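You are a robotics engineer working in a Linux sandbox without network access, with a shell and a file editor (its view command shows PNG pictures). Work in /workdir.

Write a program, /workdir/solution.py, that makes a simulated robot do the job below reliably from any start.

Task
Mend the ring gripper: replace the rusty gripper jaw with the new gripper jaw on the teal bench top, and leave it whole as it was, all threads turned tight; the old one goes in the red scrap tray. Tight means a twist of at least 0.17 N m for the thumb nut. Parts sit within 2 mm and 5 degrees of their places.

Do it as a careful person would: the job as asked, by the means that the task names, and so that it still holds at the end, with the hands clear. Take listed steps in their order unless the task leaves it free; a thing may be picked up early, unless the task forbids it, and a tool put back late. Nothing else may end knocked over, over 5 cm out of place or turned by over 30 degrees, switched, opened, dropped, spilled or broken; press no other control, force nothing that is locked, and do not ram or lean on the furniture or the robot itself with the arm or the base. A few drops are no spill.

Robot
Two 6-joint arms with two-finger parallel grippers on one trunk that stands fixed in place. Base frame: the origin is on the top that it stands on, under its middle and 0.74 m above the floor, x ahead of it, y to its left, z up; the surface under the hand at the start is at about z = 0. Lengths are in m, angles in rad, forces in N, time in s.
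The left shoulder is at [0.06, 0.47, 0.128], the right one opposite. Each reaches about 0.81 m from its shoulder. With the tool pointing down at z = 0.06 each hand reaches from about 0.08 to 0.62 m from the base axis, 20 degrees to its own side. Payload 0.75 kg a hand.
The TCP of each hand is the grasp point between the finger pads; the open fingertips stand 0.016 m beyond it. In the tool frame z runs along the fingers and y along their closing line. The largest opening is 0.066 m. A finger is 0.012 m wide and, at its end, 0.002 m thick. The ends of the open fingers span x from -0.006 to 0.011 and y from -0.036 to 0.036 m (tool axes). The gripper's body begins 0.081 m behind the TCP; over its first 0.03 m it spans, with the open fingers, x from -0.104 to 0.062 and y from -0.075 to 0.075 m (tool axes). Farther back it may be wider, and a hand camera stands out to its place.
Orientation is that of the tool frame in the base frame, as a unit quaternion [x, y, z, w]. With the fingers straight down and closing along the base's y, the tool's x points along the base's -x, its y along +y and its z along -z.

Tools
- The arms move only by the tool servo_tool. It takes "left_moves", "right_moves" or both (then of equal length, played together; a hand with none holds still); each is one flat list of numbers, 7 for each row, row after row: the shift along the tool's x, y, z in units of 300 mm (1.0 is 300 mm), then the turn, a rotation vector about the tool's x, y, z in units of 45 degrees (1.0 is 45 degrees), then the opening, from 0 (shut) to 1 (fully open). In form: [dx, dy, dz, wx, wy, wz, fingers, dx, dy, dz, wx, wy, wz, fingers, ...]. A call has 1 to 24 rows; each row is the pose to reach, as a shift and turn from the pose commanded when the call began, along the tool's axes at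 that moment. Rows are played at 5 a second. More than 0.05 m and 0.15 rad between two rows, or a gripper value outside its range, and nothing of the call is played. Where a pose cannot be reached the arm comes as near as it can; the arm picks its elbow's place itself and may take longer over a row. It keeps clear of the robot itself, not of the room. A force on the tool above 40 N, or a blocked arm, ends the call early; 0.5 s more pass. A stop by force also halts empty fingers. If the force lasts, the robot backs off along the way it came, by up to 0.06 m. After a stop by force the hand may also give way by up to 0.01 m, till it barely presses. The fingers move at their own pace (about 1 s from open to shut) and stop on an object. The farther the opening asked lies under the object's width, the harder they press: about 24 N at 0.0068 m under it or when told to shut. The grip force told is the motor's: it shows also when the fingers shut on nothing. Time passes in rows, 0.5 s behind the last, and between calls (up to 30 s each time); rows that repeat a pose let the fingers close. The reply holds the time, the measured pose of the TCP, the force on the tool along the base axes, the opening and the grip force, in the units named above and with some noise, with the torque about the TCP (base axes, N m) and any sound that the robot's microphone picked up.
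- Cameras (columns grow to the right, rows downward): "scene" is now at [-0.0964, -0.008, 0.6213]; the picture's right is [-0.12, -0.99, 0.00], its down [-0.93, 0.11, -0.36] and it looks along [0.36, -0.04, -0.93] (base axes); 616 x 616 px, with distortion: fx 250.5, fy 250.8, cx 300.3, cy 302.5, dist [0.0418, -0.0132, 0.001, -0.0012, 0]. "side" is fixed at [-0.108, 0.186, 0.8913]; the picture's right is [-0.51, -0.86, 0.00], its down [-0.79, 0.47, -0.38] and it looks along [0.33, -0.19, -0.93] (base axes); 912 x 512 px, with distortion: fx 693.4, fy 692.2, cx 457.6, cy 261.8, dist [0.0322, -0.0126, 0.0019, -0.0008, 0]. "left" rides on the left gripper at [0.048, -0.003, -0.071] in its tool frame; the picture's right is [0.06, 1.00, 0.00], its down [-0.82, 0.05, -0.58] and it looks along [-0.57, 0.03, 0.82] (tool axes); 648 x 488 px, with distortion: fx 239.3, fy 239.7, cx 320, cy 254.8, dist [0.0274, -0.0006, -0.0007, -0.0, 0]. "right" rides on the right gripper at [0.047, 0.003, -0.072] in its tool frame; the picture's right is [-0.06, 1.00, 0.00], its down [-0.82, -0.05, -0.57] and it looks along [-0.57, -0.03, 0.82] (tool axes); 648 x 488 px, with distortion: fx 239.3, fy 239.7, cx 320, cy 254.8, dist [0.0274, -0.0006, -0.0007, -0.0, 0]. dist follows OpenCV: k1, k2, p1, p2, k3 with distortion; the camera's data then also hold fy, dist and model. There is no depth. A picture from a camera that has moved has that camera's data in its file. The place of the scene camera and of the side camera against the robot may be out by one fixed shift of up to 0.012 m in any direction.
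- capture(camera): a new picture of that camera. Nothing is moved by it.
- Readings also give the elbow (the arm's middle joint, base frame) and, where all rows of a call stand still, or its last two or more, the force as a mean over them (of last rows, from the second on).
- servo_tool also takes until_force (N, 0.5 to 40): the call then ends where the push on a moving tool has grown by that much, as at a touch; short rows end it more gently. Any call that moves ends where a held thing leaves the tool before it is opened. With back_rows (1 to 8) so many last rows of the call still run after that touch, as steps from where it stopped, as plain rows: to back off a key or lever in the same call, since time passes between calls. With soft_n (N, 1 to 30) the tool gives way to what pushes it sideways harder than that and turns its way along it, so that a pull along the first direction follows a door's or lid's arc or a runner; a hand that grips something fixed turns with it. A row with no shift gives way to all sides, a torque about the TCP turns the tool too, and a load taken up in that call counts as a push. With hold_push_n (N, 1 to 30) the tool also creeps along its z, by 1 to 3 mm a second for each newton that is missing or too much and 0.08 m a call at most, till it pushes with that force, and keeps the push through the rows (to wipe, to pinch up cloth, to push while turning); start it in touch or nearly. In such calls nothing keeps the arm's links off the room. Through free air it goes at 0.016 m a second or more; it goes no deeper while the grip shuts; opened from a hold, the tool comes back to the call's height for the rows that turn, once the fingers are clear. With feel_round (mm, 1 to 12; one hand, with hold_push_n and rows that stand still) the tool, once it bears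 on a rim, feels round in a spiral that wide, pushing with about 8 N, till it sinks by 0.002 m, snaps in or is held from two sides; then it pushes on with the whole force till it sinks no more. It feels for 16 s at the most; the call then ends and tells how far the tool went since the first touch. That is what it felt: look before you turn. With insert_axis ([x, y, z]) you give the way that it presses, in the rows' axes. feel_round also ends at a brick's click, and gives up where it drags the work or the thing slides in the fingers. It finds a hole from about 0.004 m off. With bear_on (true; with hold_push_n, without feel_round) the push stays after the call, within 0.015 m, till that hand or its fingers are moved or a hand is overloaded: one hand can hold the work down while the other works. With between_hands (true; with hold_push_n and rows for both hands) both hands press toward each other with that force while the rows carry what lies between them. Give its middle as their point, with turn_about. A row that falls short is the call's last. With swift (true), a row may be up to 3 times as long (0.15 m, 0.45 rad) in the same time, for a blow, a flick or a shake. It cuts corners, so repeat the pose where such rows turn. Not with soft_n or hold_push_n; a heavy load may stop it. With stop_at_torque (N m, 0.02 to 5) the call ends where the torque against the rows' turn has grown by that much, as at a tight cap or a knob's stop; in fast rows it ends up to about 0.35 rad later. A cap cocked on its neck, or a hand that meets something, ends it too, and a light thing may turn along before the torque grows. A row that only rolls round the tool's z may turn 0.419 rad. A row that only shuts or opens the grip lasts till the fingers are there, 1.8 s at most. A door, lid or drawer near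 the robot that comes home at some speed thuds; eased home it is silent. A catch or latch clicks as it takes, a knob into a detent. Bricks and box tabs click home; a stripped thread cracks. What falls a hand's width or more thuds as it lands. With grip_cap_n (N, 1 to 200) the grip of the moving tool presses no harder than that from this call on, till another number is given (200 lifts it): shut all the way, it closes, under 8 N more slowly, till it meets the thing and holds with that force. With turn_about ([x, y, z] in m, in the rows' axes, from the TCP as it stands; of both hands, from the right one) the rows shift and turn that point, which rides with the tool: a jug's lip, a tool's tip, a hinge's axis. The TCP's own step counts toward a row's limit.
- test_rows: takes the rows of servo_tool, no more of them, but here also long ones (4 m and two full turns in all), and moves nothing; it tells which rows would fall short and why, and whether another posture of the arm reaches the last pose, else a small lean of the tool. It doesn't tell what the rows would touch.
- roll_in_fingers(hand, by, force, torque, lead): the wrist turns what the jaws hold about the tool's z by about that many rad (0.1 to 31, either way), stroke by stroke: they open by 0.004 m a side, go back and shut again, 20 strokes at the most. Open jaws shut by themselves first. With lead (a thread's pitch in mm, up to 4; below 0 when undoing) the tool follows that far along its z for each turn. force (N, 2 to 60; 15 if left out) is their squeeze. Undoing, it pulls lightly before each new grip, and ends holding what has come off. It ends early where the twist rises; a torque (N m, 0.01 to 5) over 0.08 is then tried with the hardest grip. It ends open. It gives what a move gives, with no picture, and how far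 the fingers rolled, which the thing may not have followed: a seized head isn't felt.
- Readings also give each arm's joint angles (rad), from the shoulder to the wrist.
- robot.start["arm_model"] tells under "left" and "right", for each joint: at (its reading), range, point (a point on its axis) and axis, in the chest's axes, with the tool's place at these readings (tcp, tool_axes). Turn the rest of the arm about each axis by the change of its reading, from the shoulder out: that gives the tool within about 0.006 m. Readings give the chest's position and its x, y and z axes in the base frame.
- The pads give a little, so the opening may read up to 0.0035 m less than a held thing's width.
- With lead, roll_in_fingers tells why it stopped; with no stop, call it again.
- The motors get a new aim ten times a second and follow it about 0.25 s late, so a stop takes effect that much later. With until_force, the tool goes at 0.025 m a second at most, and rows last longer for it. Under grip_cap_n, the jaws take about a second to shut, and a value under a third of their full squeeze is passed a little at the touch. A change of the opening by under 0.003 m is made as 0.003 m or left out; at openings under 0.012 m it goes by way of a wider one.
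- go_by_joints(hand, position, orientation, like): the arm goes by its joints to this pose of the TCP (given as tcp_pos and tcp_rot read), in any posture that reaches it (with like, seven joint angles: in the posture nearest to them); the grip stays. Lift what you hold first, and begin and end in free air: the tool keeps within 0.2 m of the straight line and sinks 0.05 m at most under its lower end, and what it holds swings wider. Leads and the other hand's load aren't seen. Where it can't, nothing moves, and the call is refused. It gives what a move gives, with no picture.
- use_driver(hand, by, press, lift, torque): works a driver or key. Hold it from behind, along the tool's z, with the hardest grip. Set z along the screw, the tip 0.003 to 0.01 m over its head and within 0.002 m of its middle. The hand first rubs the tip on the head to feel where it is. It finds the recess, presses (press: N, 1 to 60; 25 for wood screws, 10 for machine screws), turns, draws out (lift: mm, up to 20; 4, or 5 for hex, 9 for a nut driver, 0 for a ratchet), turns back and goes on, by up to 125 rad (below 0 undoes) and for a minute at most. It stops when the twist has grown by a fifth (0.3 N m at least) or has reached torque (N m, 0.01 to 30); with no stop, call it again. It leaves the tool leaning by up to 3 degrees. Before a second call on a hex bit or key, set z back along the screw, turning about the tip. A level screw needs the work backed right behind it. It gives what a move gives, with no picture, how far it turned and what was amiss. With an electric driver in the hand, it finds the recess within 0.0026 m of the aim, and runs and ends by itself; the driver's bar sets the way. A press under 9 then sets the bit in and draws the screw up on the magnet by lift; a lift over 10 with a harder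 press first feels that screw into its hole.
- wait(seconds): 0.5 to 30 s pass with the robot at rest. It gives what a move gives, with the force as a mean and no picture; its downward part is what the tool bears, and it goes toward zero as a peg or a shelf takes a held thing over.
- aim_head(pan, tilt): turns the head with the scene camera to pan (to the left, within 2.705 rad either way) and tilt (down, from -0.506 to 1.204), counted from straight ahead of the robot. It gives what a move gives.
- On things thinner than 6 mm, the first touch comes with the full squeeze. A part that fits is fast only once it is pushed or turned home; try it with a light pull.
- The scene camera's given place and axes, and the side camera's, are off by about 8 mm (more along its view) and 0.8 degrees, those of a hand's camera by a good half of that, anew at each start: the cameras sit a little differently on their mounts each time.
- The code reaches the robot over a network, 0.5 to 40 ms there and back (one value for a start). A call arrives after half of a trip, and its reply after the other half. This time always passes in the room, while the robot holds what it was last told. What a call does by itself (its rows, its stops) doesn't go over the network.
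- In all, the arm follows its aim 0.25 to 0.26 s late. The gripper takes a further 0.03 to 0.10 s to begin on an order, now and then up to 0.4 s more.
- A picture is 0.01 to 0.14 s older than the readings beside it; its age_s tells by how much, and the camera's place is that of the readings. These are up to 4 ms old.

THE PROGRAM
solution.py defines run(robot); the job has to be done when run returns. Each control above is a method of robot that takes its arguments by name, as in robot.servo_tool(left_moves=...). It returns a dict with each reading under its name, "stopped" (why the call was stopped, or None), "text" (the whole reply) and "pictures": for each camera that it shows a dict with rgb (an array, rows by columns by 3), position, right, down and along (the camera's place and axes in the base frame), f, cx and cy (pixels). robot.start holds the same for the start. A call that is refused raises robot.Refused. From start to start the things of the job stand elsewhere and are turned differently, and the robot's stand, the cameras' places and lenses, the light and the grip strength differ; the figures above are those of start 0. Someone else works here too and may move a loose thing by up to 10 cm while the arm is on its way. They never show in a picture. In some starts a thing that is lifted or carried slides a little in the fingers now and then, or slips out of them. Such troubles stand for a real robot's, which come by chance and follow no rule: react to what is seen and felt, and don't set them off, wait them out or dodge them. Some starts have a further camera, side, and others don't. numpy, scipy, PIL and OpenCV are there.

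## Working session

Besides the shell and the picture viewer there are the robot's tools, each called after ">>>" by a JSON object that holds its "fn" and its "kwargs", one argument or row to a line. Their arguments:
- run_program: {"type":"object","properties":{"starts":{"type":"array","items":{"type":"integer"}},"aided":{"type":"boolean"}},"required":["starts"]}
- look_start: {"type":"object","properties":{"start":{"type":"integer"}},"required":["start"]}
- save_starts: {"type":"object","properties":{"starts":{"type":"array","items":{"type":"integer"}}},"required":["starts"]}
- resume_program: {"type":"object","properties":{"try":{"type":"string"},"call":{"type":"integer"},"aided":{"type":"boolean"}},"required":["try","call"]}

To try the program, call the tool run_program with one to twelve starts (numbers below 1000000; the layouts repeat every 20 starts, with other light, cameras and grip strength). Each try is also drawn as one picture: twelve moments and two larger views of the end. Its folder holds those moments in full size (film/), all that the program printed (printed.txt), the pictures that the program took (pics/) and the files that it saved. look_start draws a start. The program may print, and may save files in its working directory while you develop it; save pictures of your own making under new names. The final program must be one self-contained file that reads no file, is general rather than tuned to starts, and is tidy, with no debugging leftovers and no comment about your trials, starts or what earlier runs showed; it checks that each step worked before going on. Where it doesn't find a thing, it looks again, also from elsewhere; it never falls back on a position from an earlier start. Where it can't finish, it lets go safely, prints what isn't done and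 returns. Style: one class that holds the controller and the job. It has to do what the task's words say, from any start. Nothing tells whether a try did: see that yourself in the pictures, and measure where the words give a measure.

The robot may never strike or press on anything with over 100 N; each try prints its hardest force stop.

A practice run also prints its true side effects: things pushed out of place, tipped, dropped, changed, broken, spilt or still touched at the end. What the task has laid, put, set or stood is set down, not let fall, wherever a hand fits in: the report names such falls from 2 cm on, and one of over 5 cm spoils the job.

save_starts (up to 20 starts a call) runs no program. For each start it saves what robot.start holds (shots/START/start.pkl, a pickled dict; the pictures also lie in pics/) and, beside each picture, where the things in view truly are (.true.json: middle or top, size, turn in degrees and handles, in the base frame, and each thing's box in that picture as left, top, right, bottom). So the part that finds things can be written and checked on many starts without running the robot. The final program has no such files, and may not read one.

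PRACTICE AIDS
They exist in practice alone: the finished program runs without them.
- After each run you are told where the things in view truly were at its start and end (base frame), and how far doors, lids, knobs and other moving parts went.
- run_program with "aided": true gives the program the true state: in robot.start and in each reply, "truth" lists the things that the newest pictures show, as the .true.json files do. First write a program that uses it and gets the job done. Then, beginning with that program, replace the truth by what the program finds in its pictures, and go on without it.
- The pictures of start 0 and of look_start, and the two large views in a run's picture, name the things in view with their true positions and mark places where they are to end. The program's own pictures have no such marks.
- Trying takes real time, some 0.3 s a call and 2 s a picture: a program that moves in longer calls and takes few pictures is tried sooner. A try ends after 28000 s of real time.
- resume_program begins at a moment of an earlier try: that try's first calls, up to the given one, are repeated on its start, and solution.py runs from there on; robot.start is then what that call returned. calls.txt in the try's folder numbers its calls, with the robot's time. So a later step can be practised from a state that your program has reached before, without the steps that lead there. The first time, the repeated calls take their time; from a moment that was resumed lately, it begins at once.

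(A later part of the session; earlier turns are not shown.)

```bash
cd /workdir && sed -n 1,420p job.py
```

```text
"""Replaces the rusty jaw of the ring gripper.

All places are reckoned in a frame that is tied to the ring gripper as the scene camera first sees it. The
hand cameras measure the arms' errors against it, and every part is measured by fitting its edges.
"""
import itertools
from functools import partial
from types import SimpleNamespace as Record

import cv2
import numpy as np
from numpy.linalg import inv, norm

MM, DEG, TURN = 0.001, np.pi / 180, 2 * np.pi
HANDS = ('left', 'right')
SAME = np.eye(4)
NO_FIT = Record(pose=None, share=0.0, count=0)
Trouble = RuntimeError                                      # raised where a step of the job has not worked

# ---- The robot ------------------------------------------------------------------------------
JOINTS = [0, 1, 3, 4, 5, 6]                                 # the readings that belong to real joints
FRICTION = np.array([2, 19, 7.0, 1.5, 3.5, 6.0]) * 1e-3     # lag of a moving joint behind its aim
SAG = np.array([12, 32, 22, 30, 18, 22]) * 1e-3             # most that a joint hangs below its aim
JERK = np.array([1.3, 3, 2.5, 1.5, 2, 2.5]) * 1e-3          # scatter of a joint's small steps
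FULL_OPENING, REACH = 66 * MM, (180 * MM, 560 * MM)
FINGER = np.array([[9.1, 0.19, 15.5], [-0.89, -0.11, 14.74],        # corners of a finger's outline:
                   [15.34, 17.73, -20], [-15.8, 3.99, -25]]) * MM   # two at the tip, two farther up
FINGER_TIPS = np.array([4, 0, 9]) * MM                      # the point that a pinch holds, in the tool's frame
FINGER_BALLS = np.array([(x, radius, z, radius) for z, radius, back, front in (
    (14, 1.5, 0.5, 7.5), (9, 2.2, -1, 8), (4, 3, -2, 8), (-3, 4.5, -3, 8), (-12, 7, -4, 7), (-28, 12, -4, 4),
    (-50, 17, -3, 3)) for x in np.linspace(back, front, 3)]) * MM
HAND_BALLS = np.array([[0, 55, -88, 28], [0, -55, -88, 28], [0, 0, -90, 30], [45, 0, -80, 20], [-45, 0, -125, 26],
                       [-82, 12, -120, 28], [-82, -12, -120, 28], [0, 0, -150, 40], [0, 0, -200, 45]]) * MM

# ---- The ring gripper, in its own frame -----------------------------------------------------
STUDS = [45 * MM * np.array([np.cos(a), np.sin(a)]) for a in np.radians([90, 210, 330])]
SLOTS = np.radians([30, 150, 270])
JAW_RADIUS, JAW_SEAT, COVER_SEAT, RING_SEAT, NUT_SEAT = 25.5 * MM, 42 * MM, 60 * MM, 65 * MM, 69 * MM
PITCH, THREAD = 1 * MM, 6 * MM
TRAY_FLOOR = 4 * MM

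# ---- Ways of working ------------------------------------------------------------------------
MARGIN, OVERHEAD, HOVER = 8 * MM, 15 * MM, 50 * MM          # room kept beside things, over them, and before a grip
LEAN, SLANT = 56 * DEG, 22 * DEG                            # most that the fingers, and their closing line, may tilt
CLEAR, GIVE = 2.5 * MM, 0.010                               # height before a landing; the shoulder's lag at a touch
BENCH_GRID = np.stack(np.meshgrid(np.arange(-20, 60), np.arange(-60, 60), 0), -1)[:, :, 0] * 10 * MM
NUT_GRIP, NUT_OPENING = 104 * MM, 32 * MM                   # height of the tool at a nut; the fingers between strokes
SNATCH = 400                                                # rank of the holds that are the last resort
SEATING_TORQUE, TIGHT_TORQUE = 0.10, 0.21                   # a nut is on its seat; it is tight, with some to spare
SQUEEZE = 10 * MM                                           # an opening that grips a nut fully but cannot spit it out

# ---- Colours, as bounds on log(red / green), log(green / blue) and brightness against the bench's
TINTS = dict(teal=((-1.0, -0.2), (-0.35, 0.3), (0.2, 9)), orange=((0.3, 1.0), (0.55, 2.5), (0.35, 9)),
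             red=((0.55, 2.0), (-0.4, 0.35), (0.15, 9)), brass=((-0.6, 0.4), (0.4, 2.5), (0.15, 9)),
             rust=((0.2, 0.8), (0.1, 0.7), (0.1, 0.9)), steel=((-0.17, 0.17), (-0.2, 0.2), (0.65, 9)))
PURITY = dict(brass=0.25, rust=0.4, red=0.1, orange=0.08, steel=0.05)   # least share of a thing that shows its colour


# ---- Poses ----------------------------------------------------------------------------------
def frame(place=(0, 0, 0), turn=(0, 0, 0)):
    pose = np.eye(4)
    pose[:3, :3] = cv2.Rodrigues(np.array(turn, float))[0]
    pose[:3, 3] = place
    return pose


def standing(x, y, z=0.0, yaw=0.0):
    return frame((x, y, z), (0, 0, yaw))


def pointing_down(place, yaw):
    """Tool pose with the fingers down and the hand's camera looking toward yaw."""
    return frame(place, (0, 0, yaw)) @ np.diag([-1.0, 1, -1, 1])


def turn_of(pose):
    r = pose[:3, :3]
    axis = np.array([r[2, 1] - r[1, 2], r[0, 2] - r[2, 0], r[1, 0] - r[0, 1]]) / 2
    sine, cosine = norm(axis), (np.trace(r) - 1) / 2
    if cosine < -0.9:
        return cv2.Rodrigues(r)[0].ravel()
    return axis * (np.arctan2(sine, cosine) / sine if sine > 1e-9 else 1)


def yaw_of(pose):
    return np.arctan2(pose[1, 0], pose[0, 0])


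def heading(tool):
    """The yaw toward which the hand's camera looks."""
    return np.arctan2(-tool[0, 1], tool[1, 1])


def tilt_of(pose):
    return np.arccos(np.clip(pose[2, 2], -1, 1))


def wrapped(angle, period=TURN):
    return (angle + period / 2) % period - period / 2


def gap(pose, goal):
    """Shift and turn, in the axes of the common frame, that take pose to goal."""
    return np.r_[goal[:3, 3] - pose[:3, 3], turn_of(goal @ inv(pose))]


def nudged(pose, step):
    moved = frame(turn=step[3:]) @ pose
    moved[:3, 3] = pose[:3, 3] + step[:3]
    return moved


def lifted(pose, height):
    return frame((0, 0, height)) @ pose


def tipped(pose, tilt):
    """The pose turned about a level axis through its origin till it has this tilt."""
    axis = np.cross((0, 0, 1), pose[:3, 2])
    return nudged(pose, np.r_[0, 0, 0, axis / max(norm(axis), 1e-9) * (tilt - tilt_of(pose))])


def placed(pose, points):
    return np.asarray(points) @ pose[:3, :3].T + pose[:3, 3]


def lever(pivot, point):
    """The matrix that takes a small shift and turn at pivot to the same motion at point."""
    matrix = np.eye(6)
    matrix[:3, 3:] = np.cross(np.eye(3), point - pivot).T
    return matrix


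def spread(shift, turn, axes=SAME):
    """Covariance of a pose from its standard deviations along and about the given axes."""
    both = np.kron(np.eye(2), axes[:3, :3])
    return both @ np.diag(np.r_[np.broadcast_to(shift, 3), np.broadcast_to(turn, 3)] ** 2) @ both.T


# ---- Shapes: edges to look for in pictures, and solids that hide them -------------------------
def circle(x, y, z, radius, count, dark=0):
    """Edge points as rows of place, direction and darker side (1 inside, -1 outside, 0 unknown)."""
    a = np.arange(count) * TURN / count
    zero = np.zeros(count)
    return np.c_[x + radius * np.cos(a), y + radius * np.sin(a), zero + z, -np.sin(a), np.cos(a), zero, zero + dark]


def line(start, end, count, dark=0):
    start, way = np.array(start, float), np.subtract(end, start)
    along = (np.arange(count)[:, None] + 0.5) / count
    return np.c_[start + way * along, np.tile(np.r_[way / norm(way), dark], (count, 1))]


def rectangle(x0, x1, y0, y1, z, pitch, margin):
    corners = np.array([(x0, y0, z), (x1, y0, z), (x1, y1, z), (x0, y1, z)], float)
    sides = []
    for start, end in zip(corners, np.roll(corners, -1, 0)):
        length = norm(end - start)
        trim = (end - start) * margin / length
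        sides.append(line(start + trim, end - trim, max(2, round((length - 2 * margin) / pitch))))
    return np.vstack(sides)


def box_edges(x0, x1, y0, y1, z0, z1):
    uprights = [line((x, y, z0 + 1), (x, y, z1 - 1), int((z1 - z0) / 1.5)) for x in (x0, x1) for y in (y0, y1)]
    return np.vstack([rectangle(x0, x1, y0, y1, z1, 0.9, 0.8)] + uprights)


def shape(edges, tubes=(), boxes=(), rounds=()):
    """Takes millimetres. A tube is x, y, z0, z1, outer and inner radius; a box is x0, x1, y0, y1, z0, z1.

    Tubes and boxes hide what lies behind them; rounds (x, y, z0, z1, radius) are cylinders seen by their outline.
    """
    edges = np.vstack(edges)
    edges[:, :3] *= MM
    corners = [circle(x, y, z, outer, 12)[:, :3] for x, y, z0, z1, outer, _ in tubes for z in (z0, z1)]
    corners += [list(itertools.product(box[:2], box[2:4], box[4:])) for box in boxes]
    return Record(edges=edges, tubes=np.reshape(tubes, (-1, 6)) * MM, boxes=np.reshape(boxes, (-1, 6)) * MM,
                  rounds=np.reshape(rounds, (-1, 5)) * MM, corners=np.vstack(corners or [edges[:, :3] / MM]) * MM)


def outline(form, eye):
    """The edges of a shape, with the outlines of its rounds as they look from eye."""
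    edges = [form.edges]
    for x, y, z0, z1, radius in form.rounds:
        low, high = (circle(x, y, z, radius, int(12 + 1400 * radius)) for z in (z0, z1))
        facing = ((eye - low[:, :3])[:, :2] * (low[:, :2] - (x, y))).sum(1) > 0
        edges += [high[facing != (eye[2] > z1)], low[facing != (eye[2] < z0)]]
        bearing, distance = np.arctan2(eye[1] - y, eye[0] - x), np.hypot(eye[0] - x, eye[1] - y)
        if distance > 1.5 * radius:
            for a in bearing + np.arccos(radius / distance) * np.array([-1, 1]):
                foot = np.array([x + radius * np.cos(a), y + radius * np.sin(a), 0])
                edges.append(line(foot + (0, 0, z0), foot + (0, 0, z1), int((z1 - z0) / (3 * MM)) + 1))
    return np.vstack(edges)


def hidden(points, eye, form, skin=0.25 * MM):
    """Which points a shape hides from eye; all in the shape's frame."""
    ray = eye - points
    ray[np.abs(ray) < 1e-9] = 1e-9
    covered = np.zeros(len(points), bool)
    for x, y, z0, z1, outer, inner in form.tubes:
        cuts = (np.array([[z0 + skin], [z1 - skin]]) - points[:, 2]) / ray[:, 2]
        enter, leave = np.maximum(cuts.min(0), 0), np.minimum(cuts.max(0), 1)
        start, way = points[:, :2] - (x, y), ray[:, :2]
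        nearest = np.clip(-(start * way).sum(1) / (way * way).sum(1), enter, leave)
        radii = norm(start + way * np.array([nearest, enter, leave])[..., None], axis=2)
        covered |= (leave > enter) & (radii[0] < outer - skin) & (radii.max(0) > inner + skin * (inner > 0))
    for box in form.boxes:
        cuts = (np.array([box[0::2] + skin, box[1::2] - skin])[:, None] - points) / ray
        covered |= np.minimum(cuts.max(0).min(1), 1) > np.maximum(cuts.min(0).max(1), 0)
    return covered


def distance_to(form, points):
    """How far points lie outside a shape's solids (bores count as filled); all in the shape's frame."""
    points = points[:, None]
    tubes, boxes = form.tubes, form.boxes
    aside = norm(points[..., :2] - tubes[:, :2], axis=2) - tubes[:, 4]
    above = np.maximum(points[..., 2] - tubes[:, 3], tubes[:, 2] - points[..., 2])
    beyond = np.concatenate([np.stack([aside, above, np.minimum(aside, 0)], 2),
                             np.maximum(points - boxes[:, 1::2], boxes[:, 0::2] - points)], 1)
    return (norm(np.maximum(beyond, 0), axis=2) + np.minimum(beyond.max(2), 0)).min(1)


def body_shape():
    studs = np.array(STUDS) / MM
    screws = itertools.product((-54.3, 54.3), (-68.4, 68.4))
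    posts = [(x, y, *size) for x, y in studs for size in ((49.6, 60, 6), (60, 76.8, 3))]
    return shape([rectangle(-66.4, 66.4, -80.44, 80.44, 9.4, 4, 8), circle(0, 0, 49.6, 55.05, 70)]
                 + [circle(x, y, 11.9, 5.15, 12, 1) for x, y in screws],
                 tubes=[(0, 0, 9.4, 49.6, 55.05, 0)] + [(*post, 0) for post in posts],
                 boxes=[(-66.4, 66.4, -80.44, 80.44, 0, 9.4)], rounds=posts)


def flange_shape(thickness, height, collar, bore):
    return shape([circle(0, 0, height, bore, 36), circle(0, 0, height, collar, 36)]
                 + [circle(x, y, thickness, 3.35, 24) for x, y in np.array(STUDS) / MM],
                 tubes=[(0, 0, 0, thickness, 55, bore), (0, 0, 0, height, collar, bore)],
                 rounds=[(0, 0, 0, thickness, 55)])


def nut_shape():
    return shape([circle(0, 0, 34, 2.9, 12, 1), circle(0, 0, 34, 10.67, 28), circle(0, 0, 1.5, 2.9, 12, 1)],
                 tubes=[(0, 0, 22.2, 34, 10.7, 0), (0, 0, 1.5, 22.2, 6.5, 0), (0, 0, 0, 2, 6.5, 3.6)],
                 rounds=[(0, 0, 22.2, 33, 10.87), (0, 0, 0, 22.2, 6.55)])


def jaw_shape():
    blocks = [(-16.5, 16.5, -7, 7, 0, 17.7), (-16.5, -9.5, -5, 5, 17.7, 39.8), (-16.5, -11.5, -4, 4, 39.8, 48)]
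    return shape([box_edges(*block) for block in blocks] + [rectangle(-16.5, 16.5, -7, 7, 0, 1.2, 0.8)], boxes=blocks)


def tray_shape():
    walls = [(-65, -61, -50, 50), (61, 65, -50, 50), (-65, 65, -50, -46), (-65, 65, 46, 50)]
    return shape([rectangle(-65, 65, -50, 50, z, 3, 6) for z in (0, 30)], boxes=[(*wall, 0, 30) for wall in walls])


def centre_of(form, pose):
    return placed(pose, (form.corners.min(0) + form.corners.max(0)) / 2)


def grounded(form, pose):
    """The pose shifted so that the shape lies on the bench, with its middle over the origin."""
    return frame(-np.r_[centre_of(form, pose)[:2], placed(pose, form.corners)[:, 2].min()]) @ pose


def grips(x, height, ahead, yaws, width, opening):
    """Holds on an upright part that put its point x this far along the tool's x; millimetres and degrees."""
    return [Record(pose=pointing_down((x * MM, 0, height * MM), yaw * DEG) @ frame((-ahead * MM, 0, 0)),
                   width=width * MM, slack=3 * MM, opening=opening * MM, rank=0) for yaw in yaws]


def pinches(point, yaws, leans, width, sideways=0):
    """Holds with the finger tips at a point of a fallen part; the less they lean against it, the better they rank."""
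    return [Record(pose=pointing_down(np.array(point) * MM, yaw * DEG) @ frame(turn=(sideways * DEG, 0, 0))
                   @ frame(turn=(0, lean * DEG, 0)) @ frame(-FINGER_TIPS),
                   width=width * MM, slack=3 * MM, opening=(width + 10) * MM, rank=abs(lean) + 2 * abs(sideways))
            for yaw in yaws for lean in leans]


def snatches(form, pose):
    """Holds from any side that take no heed of how a part lies; it may swivel as the fingers shut."""
    holds = []
    for yaw, lean in itertools.product(range(0, 360, 30), (0, 25, -25, 45, -45)):
        tool = pointing_down(centre_of(form, pose), yaw * DEG) @ frame(turn=(0, lean * DEG, 0)) @ frame(-FINGER_TIPS)
        span = 2 * np.abs(placed(inv(tool) @ pose, form.corners)[:, 1]).max()
        holds.append(Record(pose=inv(pose) @ tool, width=span / 2 + 6 * MM, slack=span / 2 - 3 * MM,
                            opening=span + 8 * MM, rank=SNATCH))
    return [hold for hold in holds if hold.opening < FULL_OPENING]


def rests(form, turns, step=360):
    """For each way in which a shape can lie, given as a rotation vector, its poses at every step of yaw."""
    return [[grounded(form, standing(0, 0, 0, yaw * DEG) @ frame(turn=np.radians(turn))) for yaw in range(0, 360, step)]
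            for turn in turns]


def tolerances(aside, up, tilt, yaw):
    return np.r_[aside * MM, aside * MM, up * MM, tilt * DEG, tilt * DEG, yaw * DEG]


def thing(name, what, tint, seat=None):
    """Its state is 'home' in its seat, 'threaded' part way, 'held' in a hand, 'loose' at its pose, or 'lost'."""
    return Record(name=name, kind=what, tint=tint, seat=seat, state='lost' if seat is None else 'home',
                  pose=None, hold=None, gripped=None, held=None, seen=True, fallen=False, misses=0, decoys=[])


BODY, TRAY_SHAPE, NUT_SHAPE, JAW_SHAPE = body_shape(), tray_shape(), nut_shape(), jaw_shape()
MAST_FOOT = shape([circle(0, 0, 35, 52.5, 40)], tubes=[(0, 0, 0, 35, 52.5, 0), (0, 0, 35, 95, 41, 0)])
MAST_POLE = shape([circle(0, 0, 0, 21, 4)], tubes=[(0, 0, z, z + 100, 21, 0) for z in range(0, 500, 100)])
SHOULDER = shape([circle(0, 0, 0, 115, 4)], tubes=[(0, 0, 0, 30, 115, 0), (0, 0, 30, 170, 75, 0)])
MAST = [(MAST_FOOT, SAME), (MAST_POLE, frame((-0.008, 0, 0.09), (0, -0.24, 0)))]
LEAFLET = shape([line((0, -210, 0), (0, 210, 0), 2)],
                boxes=[(0, 30, y, y + 110, 0, 300) for y in range(-220, 220, 110)])
LEAFLET_LEAN = 27 * DEG
WALL = shape([line((0, -700, 0), (0, 700, 0), 2)], boxes=[(0, 300, -700, 700, 0, 900)])
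ASKEW = np.vstack([circle(0, 0, 0, tilt * DEG, 8)[:, :3] for tilt in (7, 15)])      # ways to lean, as rotation vectors


def flange_kind(form, height, width, opening, catches):
    leaning = [turn for tilt in (9, 20) for turn in circle(0, 0, 0, tilt, 8)[:, :3]]
    return Record(form=form, area=(20, 200), rests=rests(form, [(0, 0, 0)] + leaning), holes=True,
                  floors=np.array([0, 62, 77]) * MM, tilts=[0], space=80 * MM, pinches=[],
                  grips=grips(0, height, 3, (270, 30, 150), width, opening),
                  catches=np.array(catches) * MM, tolerance=tolerances(0.5, 1.2, 0.8, 0.5),
                  play=tolerances(0.2, 0.2, 0.2, 0.2))


# The kinds of things. area: how large its colour looks (cm2); floors: the heights at which it may come to lie;
# tilts: at which it can be laid down; space: the free radius it needs on the bench; catches: the heights over
# its seat at which it sticks unless it is lined up within its tolerance; play: how loosely it sits there.
TRAY = Record(form=TRAY_SHAPE, area=(30, 400), rests=rests(TRAY_SHAPE, [(0, 0, 0)], 8), holes=False, floors=[0])
RING = flange_kind(flange_shape(4, 20, 26, 22.45), 22, 50.6, 66, (19, 11.8))
COVER = flange_kind(flange_shape(5, 24, 22, 18.35), 23, 43, 60, (16.8,))
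NUT = Record(form=NUT_SHAPE, area=(0.5, 20), holes=False, floors=np.array([0, 8, 73]) * MM,
             rests=rests(NUT_SHAPE, [(0, 0, 0), (0, 180, 0)]) + rests(NUT_SHAPE, [(0, 79, 0), (0, 90, 0)], 12),
             tilts=np.radians([0, 88, 180]), space=45 * MM, grips=grips(0, 29, 1, range(0, 360, 30), 20.8, 36),
             pinches=pinches((0, 0, 27), range(0, 360, 30), (45, -45, 90, -90, 135, -135, 180), 20.8)
             + pinches((0, 0, 17), range(0, 360, 30), (0,), 33.5, 90)
             + pinches((0, 0, 17), range(0, 360, 30), (0,), 33.5, -90),
             catches=(8.8 * MM,), tolerance=tolerances(0.7, 1.2, 1.2, 20), play=tolerances(0.2, 0.2, 0.2, 0.2))
JAW = Record(form=JAW_SHAPE, area=(0.6, 20), holes=False, floors=np.array([0, 8, 43, 50, 60]) * MM,
             rests=rests(JAW_SHAPE, [(0, 0, 0), (90, 0, 0), (-90, 0, 0), (0, 90, 0), (0, -90, 0), (0, 133, 0)], 12),
             tilts=np.radians([0, 90]), space=50 * MM, grips=grips(-2.5, 24, 4, (180, 0), 13.2, 28),
             pinches=pinches((-2.5, 0, 10), (0, 180), (45, -45, 90, -90, 135, -135), 13.2)
             + pinches((0, 0, 10), (90, 270), (1, 45, -45, 90, -90), 32.4),
             catches=(7.6 * MM,), tolerance=tolerances(0.45, 1.2, 1, 0.7), play=tolerances(0.7, 0.3, 0.5, 1.2))


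# ---- Pictures -------------------------------------------------------------------------------
def make_view(picture):
    pose = np.eye(4)
    pose[:3] = np.c_[picture['right'], picture['down'], picture['along'], picture['position']]
    rgb = np.asarray(picture['rgb'], np.uint8)
    return Record(rgb=rgb, tone=cv2.GaussianBlur(np.sqrt(rgb.astype(np.float32) + 4), (0, 0), 0.5),
                  pose=frame(pose[:3, 3], turn_of(pose)), dist=np.array(picture.get('dist', np.zeros(5))),
                  matrix=np.array([[picture['f'], 0, picture['cx']],
                                   [0, picture.get('fy', picture['f']), picture['cy']], [0, 0, 1]]),
                  blind=np.zeros(rgb.shape[:2], bool), tool=SAME, opening=0.0, slopes=None, colours=None)


def pixels(view, points):
    seen = placed(inv(view.pose), points)
    x, y = np.moveaxis(seen[..., :2] / np.maximum(seen[..., 2:], 1e-3), -1, 0)
    r2 = np.minimum(x * x + y * y, 5)
    k1, k2, p1, p2, k3 = view.dist
    radial = 1 + r2 * (k1 + r2 * (k2 + r2 * k3))
    bent = np.stack([x * radial + 2 * p1 * x * y + p2 * (r2 + 2 * x * x),
                     y * radial + 2 * p2 * x * y + p1 * (r2 + 2 * y * y)], -1)
    return bent * view.matrix.diagonal()[:2] + view.matrix[:2, 2]


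def on_level(view, spots, height):
    """Where the rays through these pixels meet a level plane."""
    flat = cv2.undistortPoints(np.array(spots, float).reshape(-1, 1, 2), view.matrix, view.dist).reshape(-1, 2)
    rays = np.c_[flat, np.ones(len(flat))] @ view.pose[:3, :3].T
    return view.pose[:3, 3] + rays * (height - view.pose[2, 3]) / np.minimum(rays[:, 2:], -1e-3)


def in_sight(view, points, margin=3):
    """Which points the picture takes in; the fingers cannot hide what lies between them."""
    spots, (height, width) = pixels(view, points), view.blind.shape
    inside = ((spots >= margin) & (spots < (width - margin, height - margin))).all(-1)
    between = np.abs(placed(inv(view.tool), points)[..., 1]) < view.opening / 2 - 1 * MM
    inside[inside] = ~view.blind[spots[inside, 1].astype(int), spots[inside, 0].astype(int)] | between[inside]
    return inside


def shown(view, mask, points):
    """Which points are in sight at pixels of the mask."""
    spots, seen = pixels(view, points), in_sight(view, points)
    seen[seen] = mask[spots[seen, 1].round().astype(int), spots[seen, 0].round().astype(int)]
    return seen


def tinted(view, tint):
    """The pixels of a colour; the teal of the bench sets the picture's colour balance and brightness."""
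    if view.colours is None:
        red, green, blue = np.moveaxis(cv2.blur(view.rgb, (3, 3)).astype(np.float32) + 8, -1, 0)
        view.colours = np.stack([np.log(red / green), np.log(green / blue), green], -1)
        bench = view.colours[(view.colours[..., 0] < -0.18) & (np.abs(view.colours[..., 1]) < 0.25)]
        usual = np.median(bench, 0) if len(bench) > 3000 else (-0.36, 0, 130)
        view.colours = (view.colours - (usual[0] + 0.38, usual[1] + 0.04, 0)) / (1, 1, usual[2])
    low, high = np.transpose(TINTS[tint])
    return ((view.colours > low) & (view.colours < high)).all(-1) & ~view.blind


def covered(view, solids, grow=0):
    """The pixels that the convex outlines of [(shape, pose)] cover."""
    mask = np.zeros(view.blind.shape, np.uint8)
    for form, pose in solids:
        corners = placed(pose, form.corners)
        corners = corners[placed(inv(view.pose), corners)[:, 2] > 0.02]
        if len(corners) > 2:
            cv2.fillConvexPoly(mask, cv2.convexHull(pixels(view, corners).round().astype(np.int32)), 1)
    return cv2.dilate(mask, np.ones((2 * grow + 1, 2 * grow + 1), np.uint8)) > 0


def patches(view, mask, area, height):
```

>>> {"fn": "run_program", "kwargs": {
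  "starts": [124,125,126,127,128,129,130,131,132,133,134,135],
  "aided": true
}}

```text
start 124: the program ran to its end; ended at 1446 s after 1144 calls; force stops 0; side effects: none; picture: runs/044_start124/film.png
truly, at the start (base frame, m): gripper jaw middle [0.309, -0.059, 0.024], turned 72.0 degrees; gripper jaw middle [0.222, 0.043, 0.066], turned 30.0 degrees; gripper jaw middle [0.178, 0.043, 0.066], turned 150.0 degrees; jaw cover middle [0.2, 0.03, 0.072], turned -90.0 degrees; guard ring middle [0.2, 0.03, 0.075], turned -90.0 degrees; thumb nut middle [0.239, 0.008, 0.086], turned -90.0 degrees; thumb nut middle [0.2, 0.075, 0.086], turned -90.0 degrees; thumb nut middle [0.161, 0.008, 0.086], turned -90.0 degrees; rusty gripper jaw middle [0.2, 0.005, 0.066], turned -90.0 degrees; red scrap tray top [0.208, -0.168, 0.004], turned -104.0 degrees; scrap tray middle [0.208, -0.168, 0.015], turned -104.0 degrees; leaflet middle [0.455, 0.053, 0.133], turned -96.0 degrees
truly, at the end (base frame, m): gripper jaw middle [0.2, 0.005, 0.066], turned -90.0 degrees; gripper jaw middle [0.222, 0.043, 0.066], turned 30.0 degrees; gripper jaw middle [0.178, 0.043, 0.066], turned 150.0 degrees; jaw cover middle [0.2, 0.03, 0.072], turned -90.0 degrees; guard ring middle [0.201, 0.03, 0.075], turned -90.0 degrees; thumb nut middle [0.239, 0.008, 0.086], turned 174.0 degrees; thumb nut middle [0.2, 0.075, 0.086], turned 28.0 degrees; thumb nut middle [0.161, 0.008, 0.086], turned 53.0 degrees; rusty gripper jaw middle [0.207, -0.168, 0.028], turned 1.0 degrees; red scrap tray top [0.208, -0.168, 0.004], turned -104.0 degrees; scrap tray middle [0.208, -0.168, 0.015], turned -104.0 degrees
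The fingers slip on the thumb nut 1 below 0.21 N m; it is as tight as they can turn it.
Trying to screw on the thumb nut 3: the thumb nut 3 is not where it was
The ring gripper is mended.

start 125: the program ran to its end; ended at 734 s after 445 calls; force stops 0; side effects: none; picture: runs/044_start125/film.png
truly, at the start (base frame, m): gripper jaw middle [0.128, 0.16, 0.024], turned -156.0 degrees; gripper jaw middle [0.272, 0.143, 0.066], turned 30.0 degrees; gripper jaw middle [0.228, 0.143, 0.066], turned 150.0 degrees; jaw cover middle [0.25, 0.13, 0.072], turned -90.0 degrees; guard ring middle [0.25, 0.13, 0.075], turned -90.0 degrees; thumb nut middle [0.289, 0.108, 0.086], turned -90.0 degrees; thumb nut middle [0.25, 0.175, 0.086], turned -90.0 degrees; thumb nut middle [0.211, 0.108, 0.086], turned -90.0 degrees; rusty gripper jaw middle [0.25, 0.105, 0.066], turned -90.0 degrees; red scrap tray top [0.222, -0.137, 0.004], turned -77.0 degrees; leaflet middle [0.493, 0.163, 0.133], turned -101.0 degrees; scrap tray middle [0.222, -0.137, 0.015], turned -77.0 degrees
truly, at the end (base frame, m): gripper jaw middle [0.143, 0.131, 0.007], turned -158.0 degrees; gripper jaw middle [0.272, 0.143, 0.066], turned 30.0 degrees; gripper jaw middle [0.228, 0.143, 0.066], turned 150.0 degrees; jaw cover middle [0.335, 0.361, 0.012], turned -45.0 degrees; guard ring middle [0.088, 0.128, 0.028], turned -168.0 degrees; thumb nut middle [0.335, 0.262, 0.017], turned -66.0 degrees; thumb nut middle [0.275, 0.262, 0.017], turned 21.0 degrees; thumb nut middle [0.138, 0.102, 0.017], turned 7.0 degrees; rusty gripper jaw middle [0.223, -0.137, 0.028], turned 1.0 degrees; red scrap tray top [0.222, -0.137, 0.004], turned -77.0 degrees; scrap tray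 middle [0.222, -0.137, 0.015], turned -77.0 degrees; leaflet middle [0.493, 0.163, 0.133], turned -101.0 degrees
Trying to take off the guard ring: the guard ring slipped out of the fingers
Trying to fit the new jaw: no hand gets at the new jaw
Trying to fit the new jaw: the new jaw is not where it was
Trying to fit the new jaw: the new jaw is not where it was
Trying to fit the new jaw: no hand gets at the new jaw
Trying to fit the new jaw: no hand gets at the new jaw
Trying to fit the new jaw: no hand gets at the new jaw
Trying to fit the new jaw: no hand gets at the new jaw
Trying to fit the new jaw: no hand gets at the new jaw
Trying to fit the new jaw: no hand gets at the new jaw
Trying to fit the new jaw: no hand gets at the new jaw
Trying to fit the new jaw: no hand gets near enough for a look
Trying to fit the new jaw: no hand gets near enough for a look
Trying to fit the new jaw: no hand gets near enough for a look
Trying to fit the new jaw: no hand gets near enough for a look
Trying to fit the new jaw: no hand gets near enough for a look
Trying to fit the new jaw: no hand gets near enough for a look
Not done: fit the new jaw; check the jaws; fit the jaw cover; fit the guard ring; screw on the thumb nut 1; screw on the thumb nut 2; screw on the thumb nut 3; check the ring gripper

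start 126: the program ran to its end; ended at 1161 s after 897 calls; force stops 0; side effects: none; picture: runs/044_start126/film.png
truly, at the start (base frame, m): gripper jaw middle [0.222, 0.246, 0.024], turned -99.0 degrees; gripper jaw middle [0.272, 0.043, 0.066], turned 30.0 degrees; gripper jaw middle [0.228, 0.043, 0.066], turned 150.0 degrees; jaw cover middle [0.25, 0.03, 0.072], turned -90.0 degrees; guard ring middle [0.25, 0.03, 0.075], turned -90.0 degrees; thumb nut middle [0.289, 0.008, 0.086], turned -90.0 degrees; thumb nut middle [0.25, 0.075, 0.086], turned -90.0 degrees; thumb nut middle [0.211, 0.008, 0.086], turned -90.0 degrees; rusty gripper jaw middle [0.25, 0.005, 0.066], turned -90.0 degrees; red scrap tray top [0.135, -0.261, 0.004], turned -75.0 degrees; leaflet middle [0.43, 0.015, 0.133], turned -91.0 degrees; scrap tray middle [0.135, -0.261, 0.015], turned -75.0 degrees
truly, at the end (base frame, m): gripper jaw middle [0.25, 0.004, 0.066], turned -90.0 degrees; gripper jaw middle [0.272, 0.043, 0.066], turned 30.0 degrees; gripper jaw middle [0.228, 0.043, 0.066], turned 150.0 degrees; jaw cover middle [0.25, 0.03, 0.072], turned -90.0 degrees; guard ring middle [0.25, 0.029, 0.075], turned -90.0 degrees; thumb nut middle [0.289, 0.008, 0.086], turned 109.0 degrees; thumb nut middle [0.25, 0.075, 0.086], turned 39.0 degrees; thumb nut middle [0.211, 0.008, 0.086], turned 56.0 degrees; rusty gripper jaw middle [0.134, -0.263, 0.028], turned 1.0 degrees; red scrap tray top [0.135, -0.261, 0.004], turned -75.0 degrees; scrap tray middle [0.135, -0.261, 0.015], turned -75.0 degrees
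The ring gripper is mended.

start 127: the program ran to its end; ended at 1456 s after 1164 calls; force stops 0; side effects: none; picture: runs/044_start127/film.png
truly, at the start (base frame, m): gripper jaw middle [0.324, 0.161, 0.024], turned -156.0 degrees; gripper jaw middle [0.272, 0.043, 0.066], turned 30.0 degrees; gripper jaw middle [0.228, 0.043, 0.066], turned 150.0 degrees; jaw cover middle [0.25, 0.03, 0.072], turned -90.0 degrees; guard ring middle [0.25, 0.03, 0.075], turned -90.0 degrees; thumb nut middle [0.289, 0.008, 0.086], turned -90.0 degrees; thumb nut middle [0.25, 0.075, 0.086], turned -90.0 degrees; thumb nut middle [0.211, 0.008, 0.086], turned -90.0 degrees; rusty gripper jaw middle [0.25, 0.005, 0.066], turned -90.0 degrees; red scrap tray top [0.147, -0.201, 0.004], turned -96.0 degrees; leaflet middle [0.503, 0.026, 0.133], turned -90.0 degrees; scrap tray middle [0.147, -0.201, 0.015], turned -96.0 degrees
truly, at the end (base frame, m): gripper jaw middle [0.25, 0.004, 0.066], turned -91.0 degrees; gripper jaw middle [0.272, 0.043, 0.066], turned 30.0 degrees; gripper jaw middle [0.228, 0.043, 0.066], turned 150.0 degrees; jaw cover middle [0.25, 0.03, 0.072], turned -90.0 degrees; guard ring middle [0.25, 0.03, 0.075], turned -90.0 degrees; thumb nut middle [0.289, 0.008, 0.086], turned 9.0 degrees; thumb nut middle [0.25, 0.075, 0.086], turned 14.0 degrees; thumb nut middle [0.211, 0.008, 0.086], turned -3.0 degrees; rusty gripper jaw middle [0.147, -0.201, 0.028], turned -1.0 degrees; red scrap tray top [0.147, -0.201, 0.004], turned -96.0 degrees; scrap tray middle [0.147, -0.201, 0.015], turned -96.0 degrees
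The fingers slip on the thumb nut 1 below 0.21 N m; it is as tight as they can turn it.
The fingers slip on the thumb nut 3 below 0.21 N m; it is as tight as they can turn it.
The ring gripper is mended.

start 128: the program ran to its end; ended at 852 s after 565 calls; force stops 0; side effects: none; picture: runs/044_start128/film.png
truly, at the start (base frame, m): gripper jaw middle [0.245, 0.206, 0.024], turned -5.0 degrees; gripper jaw middle [0.122, 0.093, 0.066], turned 30.0 degrees; gripper jaw middle [0.078, 0.093, 0.066], turned 150.0 degrees; jaw cover middle [0.1, 0.08, 0.072], turned -90.0 degrees; guard ring middle [0.1, 0.08, 0.075], turned -90.0 degrees; thumb nut middle [0.139, 0.058, 0.086], turned -90.0 degrees; thumb nut middle [0.1, 0.125, 0.086], turned -90.0 degrees; thumb nut middle [0.061, 0.058, 0.086], turned -90.0 degrees; rusty gripper jaw middle [0.1, 0.055, 0.066], turned -90.0 degrees; red scrap tray top [0.063, -0.134, 0.004], turned -97.0 degrees
truly, at the end (base frame, m): gripper jaw middle [0.245, 0.206, 0.024], turned -5.0 degrees; gripper jaw middle [0.122, 0.093, 0.066], turned 30.0 degrees; gripper jaw middle [0.078, 0.093, 0.066], turned 150.0 degrees; jaw cover middle [0.039, 0.239, 0.012], turned -90.0 degrees; guard ring middle [0.315, 0.285, 0.01], turned -45.0 degrees; thumb nut middle [0.136, 0.221, 0.017], turned -7.0 degrees; thumb nut middle [0.219, 0.163, 0.017], turned 26.0 degrees; thumb nut middle [0.194, 0.225, 0.017], turned -66.0 degrees; rusty gripper jaw middle [0.1, 0.055, 0.066], turned -90.0 degrees; red scrap tray top [0.063, -0.134, 0.004], turned -97.0 degrees
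Trying to find the rusty jaw: no jaw looks rustier than the others
Trying to find the rusty jaw: no jaw looks rustier than the others
Trying to find the rusty jaw: no jaw looks rustier than the others
Trying to find the rusty jaw: no jaw looks rustier than the others
Trying to find the rusty jaw: no jaw looks rustier than the others
Trying to find the rusty jaw: no jaw looks rustier than the others
Trying to find the rusty jaw: no jaw looks rustier than the others
Trying to find the rusty jaw: no jaw looks rustier than the others
Trying to find the rusty jaw: no jaw looks rustier than the others
Trying to find the rusty jaw: no jaw looks rustier than the others
Trying to find the rusty jaw: no jaw looks rustier than the others
Trying to find the rusty jaw: no jaw looks rustier than the others
Trying to find the rusty jaw: no jaw looks rustier than the others
Trying to find the rusty jaw: no jaw looks rustier than the others
Trying to find the rusty jaw: no jaw looks rustier than the others
Trying to find the rusty jaw: no jaw looks rustier than the others
Not done: find the rusty jaw; put the rusty jaw in the tray; fit the new jaw; check the jaws; fit the jaw cover; fit the guard ring; screw on the thumb nut 1; screw on the thumb nut 2; screw on the thumb nut 3; check the ring gripper

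start 129: the program ran to its end; ended at 1298 s after 1021 calls; force stops 0; side effects: none; picture: runs/044_start129/film.png
truly, at the start (base frame, m): gripper jaw middle [0.12, 0.196, 0.024], turned -77.0 degrees; gripper jaw middle [0.372, 0.143, 0.066], turned 30.0 degrees; gripper jaw middle [0.328, 0.143, 0.066], turned 150.0 degrees; jaw cover middle [0.35, 0.13, 0.072], turned -90.0 degrees; guard ring middle [0.35, 0.13, 0.075], turned -90.0 degrees; thumb nut middle [0.389, 0.108, 0.086], turned -90.0 degrees; thumb nut middle [0.35, 0.175, 0.086], turned -90.0 degrees; thumb nut middle [0.311, 0.108, 0.086], turned -90.0 degrees; rusty gripper jaw middle [0.35, 0.105, 0.066], turned -90.0 degrees; red scrap tray top [0.334, -0.128, 0.004], turned -94.0 degrees; scrap tray middle [0.334, -0.128, 0.015], turned -94.0 degrees; leaflet middle [0.559, 0.195, 0.133], turned -86.0 degrees
truly, at the end (base frame, m): gripper jaw middle [0.35, 0.104, 0.066], turned -89.0 degrees; gripper jaw middle [0.372, 0.143, 0.066], turned 30.0 degrees; gripper jaw middle [0.328, 0.143, 0.066], turned 150.0 degrees; jaw cover middle [0.35, 0.13, 0.072], turned -90.0 degrees; guard ring middle [0.35, 0.13, 0.075], turned -90.0 degrees; thumb nut middle [0.389, 0.108, 0.086], turned -107.0 degrees; thumb nut middle [0.35, 0.175, 0.086], turned 23.0 degrees; thumb nut middle [0.311, 0.108, 0.086], turned 28.0 degrees; rusty gripper jaw middle [0.331, -0.124, 0.028], turned 1.0 degrees; red scrap tray top [0.334, -0.128, 0.004], turned -94.0 degrees; scrap tray middle [0.334, -0.128, 0.015], turned -94.0 degrees
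The fingers slip on the thumb nut 2 below 0.21 N m; it is as tight as they can turn it.
The ring gripper is mended.

start 130: the program ran to its end; ended at 1264 s after 944 calls; force stops 0; side effects: none; picture: runs/044_start130/film.png
truly, at the start (base frame, m): gripper jaw middle [0.293, -0.01, 0.024], turned -94.0 degrees; gripper jaw middle [0.222, 0.043, 0.066], turned 30.0 degrees; gripper jaw middle [0.178, 0.043, 0.066], turned 150.0 degrees; jaw cover middle [0.2, 0.03, 0.072], turned -90.0 degrees; guard ring middle [0.2, 0.03, 0.075], turned -90.0 degrees; thumb nut middle [0.239, 0.008, 0.086], turned -90.0 degrees; thumb nut middle [0.2, 0.075, 0.086], turned -90.0 degrees; thumb nut middle [0.161, 0.008, 0.086], turned -90.0 degrees; rusty gripper jaw middle [0.2, 0.005, 0.066], turned -90.0 degrees; red scrap tray top [0.183, -0.199, 0.004], turned -64.0 degrees; leaflet middle [0.437, 0.066, 0.133], turned -90.0 degrees; scrap tray middle [0.183, -0.199, 0.015], turned -64.0 degrees
truly, at the end (base frame, m): gripper jaw middle [0.2, 0.005, 0.066], turned -90.0 degrees; gripper jaw middle [0.222, 0.043, 0.066], turned 30.0 degrees; gripper jaw middle [0.178, 0.043, 0.066], turned 150.0 degrees; jaw cover middle [0.2, 0.03, 0.072], turned -90.0 degrees; guard ring middle [0.2, 0.03, 0.075], turned -90.0 degrees; thumb nut middle [0.239, 0.008, 0.086], turned -36.0 degrees; thumb nut middle [0.2, 0.075, 0.086], turned 34.0 degrees; thumb nut middle [0.161, 0.008, 0.086], turned -17.0 degrees; rusty gripper jaw middle [0.182, -0.199, 0.028], turned 1.0 degrees; red scrap tray top [0.183, -0.199, 0.004], turned -64.0 degrees; scrap tray middle [0.183, -0.199, 0.015], turned -64.0 degrees
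The ring gripper is mended.

start 131: the program ran to its end; ended at 1413 s after 1141 calls; force stops 0; side effects: none; picture: runs/044_start131/film.png
truly, at the start (base frame, m): gripper jaw middle [0.322, 0.134, 0.024], turned -113.0 degrees; gripper jaw middle [0.222, 0.093, 0.066], turned 30.0 degrees; gripper jaw middle [0.178, 0.093, 0.066], turned 150.0 degrees; jaw cover middle [0.2, 0.08, 0.072], turned -90.0 degrees; guard ring middle [0.2, 0.08, 0.075], turned -90.0 degrees; thumb nut middle [0.239, 0.058, 0.086], turned -90.0 degrees; thumb nut middle [0.2, 0.125, 0.086], turned -90.0 degrees; thumb nut middle [0.161, 0.058, 0.086], turned -90.0 degrees; rusty gripper jaw middle [0.2, 0.055, 0.066], turned -90.0 degrees; red scrap tray top [0.199, -0.207, 0.004], turned -125.0 degrees; leaflet middle [0.463, 0.205, 0.133], turned -88.0 degrees; scrap tray middle [0.199, -0.207, 0.015], turned -125.0 degrees
truly, at the end (base frame, m): gripper jaw middle [0.2, 0.054, 0.066], turned -90.0 degrees; gripper jaw middle [0.222, 0.093, 0.066], turned 30.0 degrees; gripper jaw middle [0.178, 0.093, 0.066], turned 150.0 degrees; jaw cover middle [0.2, 0.08, 0.072], turned -90.0 degrees; guard ring middle [0.2, 0.08, 0.075], turned -90.0 degrees; thumb nut middle [0.239, 0.058, 0.086], turned 23.0 degrees; thumb nut middle [0.2, 0.125, 0.086], turned 23.0 degrees; thumb nut middle [0.161, 0.058, 0.086], turned 20.0 degrees; rusty gripper jaw middle [0.197, -0.208, 0.028], turned -1.0 degrees; red scrap tray top [0.199, -0.207, 0.004], turned -125.0 degrees; scrap tray middle [0.199, -0.207, 0.015], turned -125.0 degrees; leaflet middle [0.463, 0.205, 0.133], turned -88.0 degrees
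The fingers slip on the thumb nut 1 below 0.21 N m; it is as tight as they can turn it.
The fingers slip on the thumb nut 3 below 0.21 N m; it is as tight as they can turn it.
The ring gripper is mended.

start 132: the program ran to its end; ended at 1404 s after 1121 calls; force stops 0; side effects: none; picture: runs/044_start132/film.png
truly, at the start (base frame, m): gripper jaw middle [0.239, 0.157, 0.024], turned -10.0 degrees; gripper jaw middle [0.272, 0.043, 0.066], turned 30.0 degrees; gripper jaw middle [0.228, 0.043, 0.066], turned 150.0 degrees; jaw cover middle [0.25, 0.03, 0.072], turned -90.0 degrees; guard ring middle [0.25, 0.03, 0.075], turned -90.0 degrees; thumb nut middle [0.289, 0.008, 0.086], turned -90.0 degrees; thumb nut middle [0.25, 0.075, 0.086], turned -90.0 degrees; thumb nut middle [0.211, 0.008, 0.086], turned -90.0 degrees; rusty gripper jaw middle [0.25, 0.005, 0.066], turned -90.0 degrees; red scrap tray top [0.193, -0.157, 0.004], turned -60.0 degrees; leaflet middle [0.525, -0.03, 0.133], turned -93.0 degrees; scrap tray middle [0.193, -0.157, 0.015], turned -60.0 degrees
truly, at the end (base frame, m): gripper jaw middle [0.25, 0.004, 0.066], turned -90.0 degrees; gripper jaw middle [0.272, 0.043, 0.066], turned 30.0 degrees; gripper jaw middle [0.228, 0.043, 0.066], turned 150.0 degrees; jaw cover middle [0.25, 0.03, 0.072], turned -90.0 degrees; guard ring middle [0.25, 0.029, 0.075], turned -90.0 degrees; thumb nut middle [0.289, 0.008, 0.086], turned 40.0 degrees; thumb nut middle [0.25, 0.075, 0.086], turned 30.0 degrees; thumb nut middle [0.211, 0.008, 0.086], turned 46.0 degrees; rusty gripper jaw middle [0.193, -0.157, 0.028], turned 0.0 degrees; red scrap tray top [0.193, -0.157, 0.004], turned -60.0 degrees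; scrap tray middle [0.193, -0.157, 0.015], turned -60.0 degrees
The fingers slip on the thumb nut 1 below 0.21 N m; it is as tight as they can turn it.
Trying to screw on the thumb nut 2: the thumb nut 2 has slid in the fingers
The ring gripper is mended.

start 133: the program ran to its end; ended at 1497 s after 1188 calls; force stops 0; side effects: none; picture: runs/044_start133/film.png
truly, at the start (base frame, m): gripper jaw middle [0.318, -0.085, 0.024], turned 93.0 degrees; gripper jaw middle [0.322, 0.093, 0.066], turned 30.0 degrees; gripper jaw middle [0.278, 0.093, 0.066], turned 150.0 degrees; jaw cover middle [0.3, 0.08, 0.072], turned -90.0 degrees; guard ring middle [0.3, 0.08, 0.075], turned -90.0 degrees; thumb nut middle [0.339, 0.058, 0.086], turned -90.0 degrees; thumb nut middle [0.3, 0.125, 0.086], turned -90.0 degrees; thumb nut middle [0.261, 0.058, 0.086], turned -90.0 degrees; rusty gripper jaw middle [0.3, 0.055, 0.066], turned -90.0 degrees; red scrap tray top [0.209, -0.076, 0.004], turned -57.0 degrees; leaflet middle [0.52, 0.08, 0.133], turned -103.0 degrees; scrap tray middle [0.209, -0.076, 0.015], turned -57.0 degrees
truly, at the end (base frame, m): gripper jaw middle [0.3, 0.054, 0.066], turned -90.0 degrees; gripper jaw middle [0.322, 0.093, 0.066], turned 30.0 degrees; gripper jaw middle [0.278, 0.093, 0.066], turned 150.0 degrees; jaw cover middle [0.3, 0.08, 0.072], turned -90.0 degrees; guard ring middle [0.3, 0.08, 0.075], turned -90.0 degrees; thumb nut middle [0.339, 0.058, 0.086], turned 67.0 degrees; thumb nut middle [0.3, 0.125, 0.086], turned 35.0 degrees; thumb nut middle [0.261, 0.058, 0.086], turned 62.0 degrees; rusty gripper jaw middle [0.196, -0.055, 0.028], turned 1.0 degrees; red scrap tray top [0.209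, -0.076, 0.004], turned -57.0 degrees
The fingers slip on the thumb nut 1 below 0.21 N m; it is as tight as they can turn it.
The ring gripper is mended.

start 134: the program ran to its end; ended at 1135 s after 884 calls; force stops 0; side effects: none; picture: runs/044_start134/film.png
truly, at the start (base frame, m): gripper jaw middle [0.042, 0.155, 0.024], turned -34.0 degrees; gripper jaw middle [0.172, -0.007, 0.066], turned 30.0 degrees; gripper jaw middle [0.128, -0.007, 0.066], turned 150.0 degrees; jaw cover middle [0.15, -0.02, 0.072], turned -90.0 degrees; guard ring middle [0.15, -0.02, 0.075], turned -90.0 degrees; thumb nut middle [0.189, -0.042, 0.086], turned -90.0 degrees; thumb nut middle [0.15, 0.025, 0.086], turned -90.0 degrees; thumb nut middle [0.111, -0.042, 0.086], turned -90.0 degrees; rusty gripper jaw middle [0.15, -0.045, 0.066], turned -90.0 degrees; red scrap tray top [0.214, -0.307, 0.004], turned -98.0 degrees; leaflet middle [0.431, -0.051, 0.133], turned -91.0 degrees; scrap tray middle [0.214, -0.307, 0.015], turned -98.0 degrees
truly, at the end (base frame, m): gripper jaw middle [0.15, -0.045, 0.066], turned -90.0 degrees; gripper jaw middle [0.172, -0.007, 0.066], turned 30.0 degrees; gripper jaw middle [0.128, -0.007, 0.066], turned 150.0 degrees; jaw cover middle [0.15, -0.02, 0.072], turned -90.0 degrees; guard ring middle [0.15, -0.021, 0.075], turned -90.0 degrees; thumb nut middle [0.189, -0.042, 0.086], turned -16.0 degrees; thumb nut middle [0.15, 0.025, 0.086], turned 86.0 degrees; thumb nut middle [0.111, -0.042, 0.086], turned 59.0 degrees; rusty gripper jaw middle [0.213, -0.307, 0.028], turned -1.0 degrees; red scrap tray top [0.214, -0.306, 0.004], turned -98.0 degrees; scrap tray middle [0.214, -0.306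, 0.015], turned -98.0 degrees
The ring gripper is mended.

start 135: the program ran to its end; ended at 1611 s after 1295 calls; force stops 0; side effects: none; picture: runs/044_start135/film.png
truly, at the start (base frame, m): gripper jaw middle [0.185, 0.235, 0.024], turned -84.0 degrees; gripper jaw middle [0.172, 0.093, 0.066], turned 30.0 degrees; gripper jaw middle [0.128, 0.093, 0.066], turned 150.0 degrees; jaw cover middle [0.15, 0.08, 0.072], turned -90.0 degrees; guard ring middle [0.15, 0.08, 0.075], turned -90.0 degrees; thumb nut middle [0.189, 0.058, 0.086], turned -90.0 degrees; thumb nut middle [0.15, 0.125, 0.086], turned -90.0 degrees; thumb nut middle [0.111, 0.058, 0.086], turned -90.0 degrees; rusty gripper jaw middle [0.15, 0.055, 0.066], turned -90.0 degrees; red scrap tray top [0.126, -0.107, 0.004], turned -94.0 degrees; leaflet middle [0.39, 0.09, 0.133], turned -80.0 degrees
truly, at the end (base frame, m): gripper jaw middle [0.15, 0.054, 0.066], turned -90.0 degrees; gripper jaw middle [0.172, 0.093, 0.066], turned 30.0 degrees; gripper jaw middle [0.128, 0.093, 0.066], turned 150.0 degrees; jaw cover middle [0.15, 0.08, 0.072], turned -90.0 degrees; guard ring middle [0.151, 0.08, 0.075], turned -90.0 degrees; thumb nut middle [0.189, 0.058, 0.086], turned 26.0 degrees; thumb nut middle [0.15, 0.125, 0.086], turned -51.0 degrees; thumb nut middle [0.111, 0.058, 0.086], turned 29.0 degrees; rusty gripper jaw middle [0.127, -0.105, 0.028], turned -1.0 degrees; red scrap tray top [0.126, -0.107, 0.004], turned -94.0 degrees; leaflet middle [0.39, 0.09, 0.133], turned -80.0 degrees
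The fingers slip on the thumb nut 1 below 0.21 N m; it is as tight as they can turn it.
The fingers slip on the thumb nut 2 below 0.21 N m; it is as tight as they can turn it.
The fingers slip on the thumb nut 3 below 0.21 N m; it is as tight as they can turn it.
The ring gripper is mended.
```

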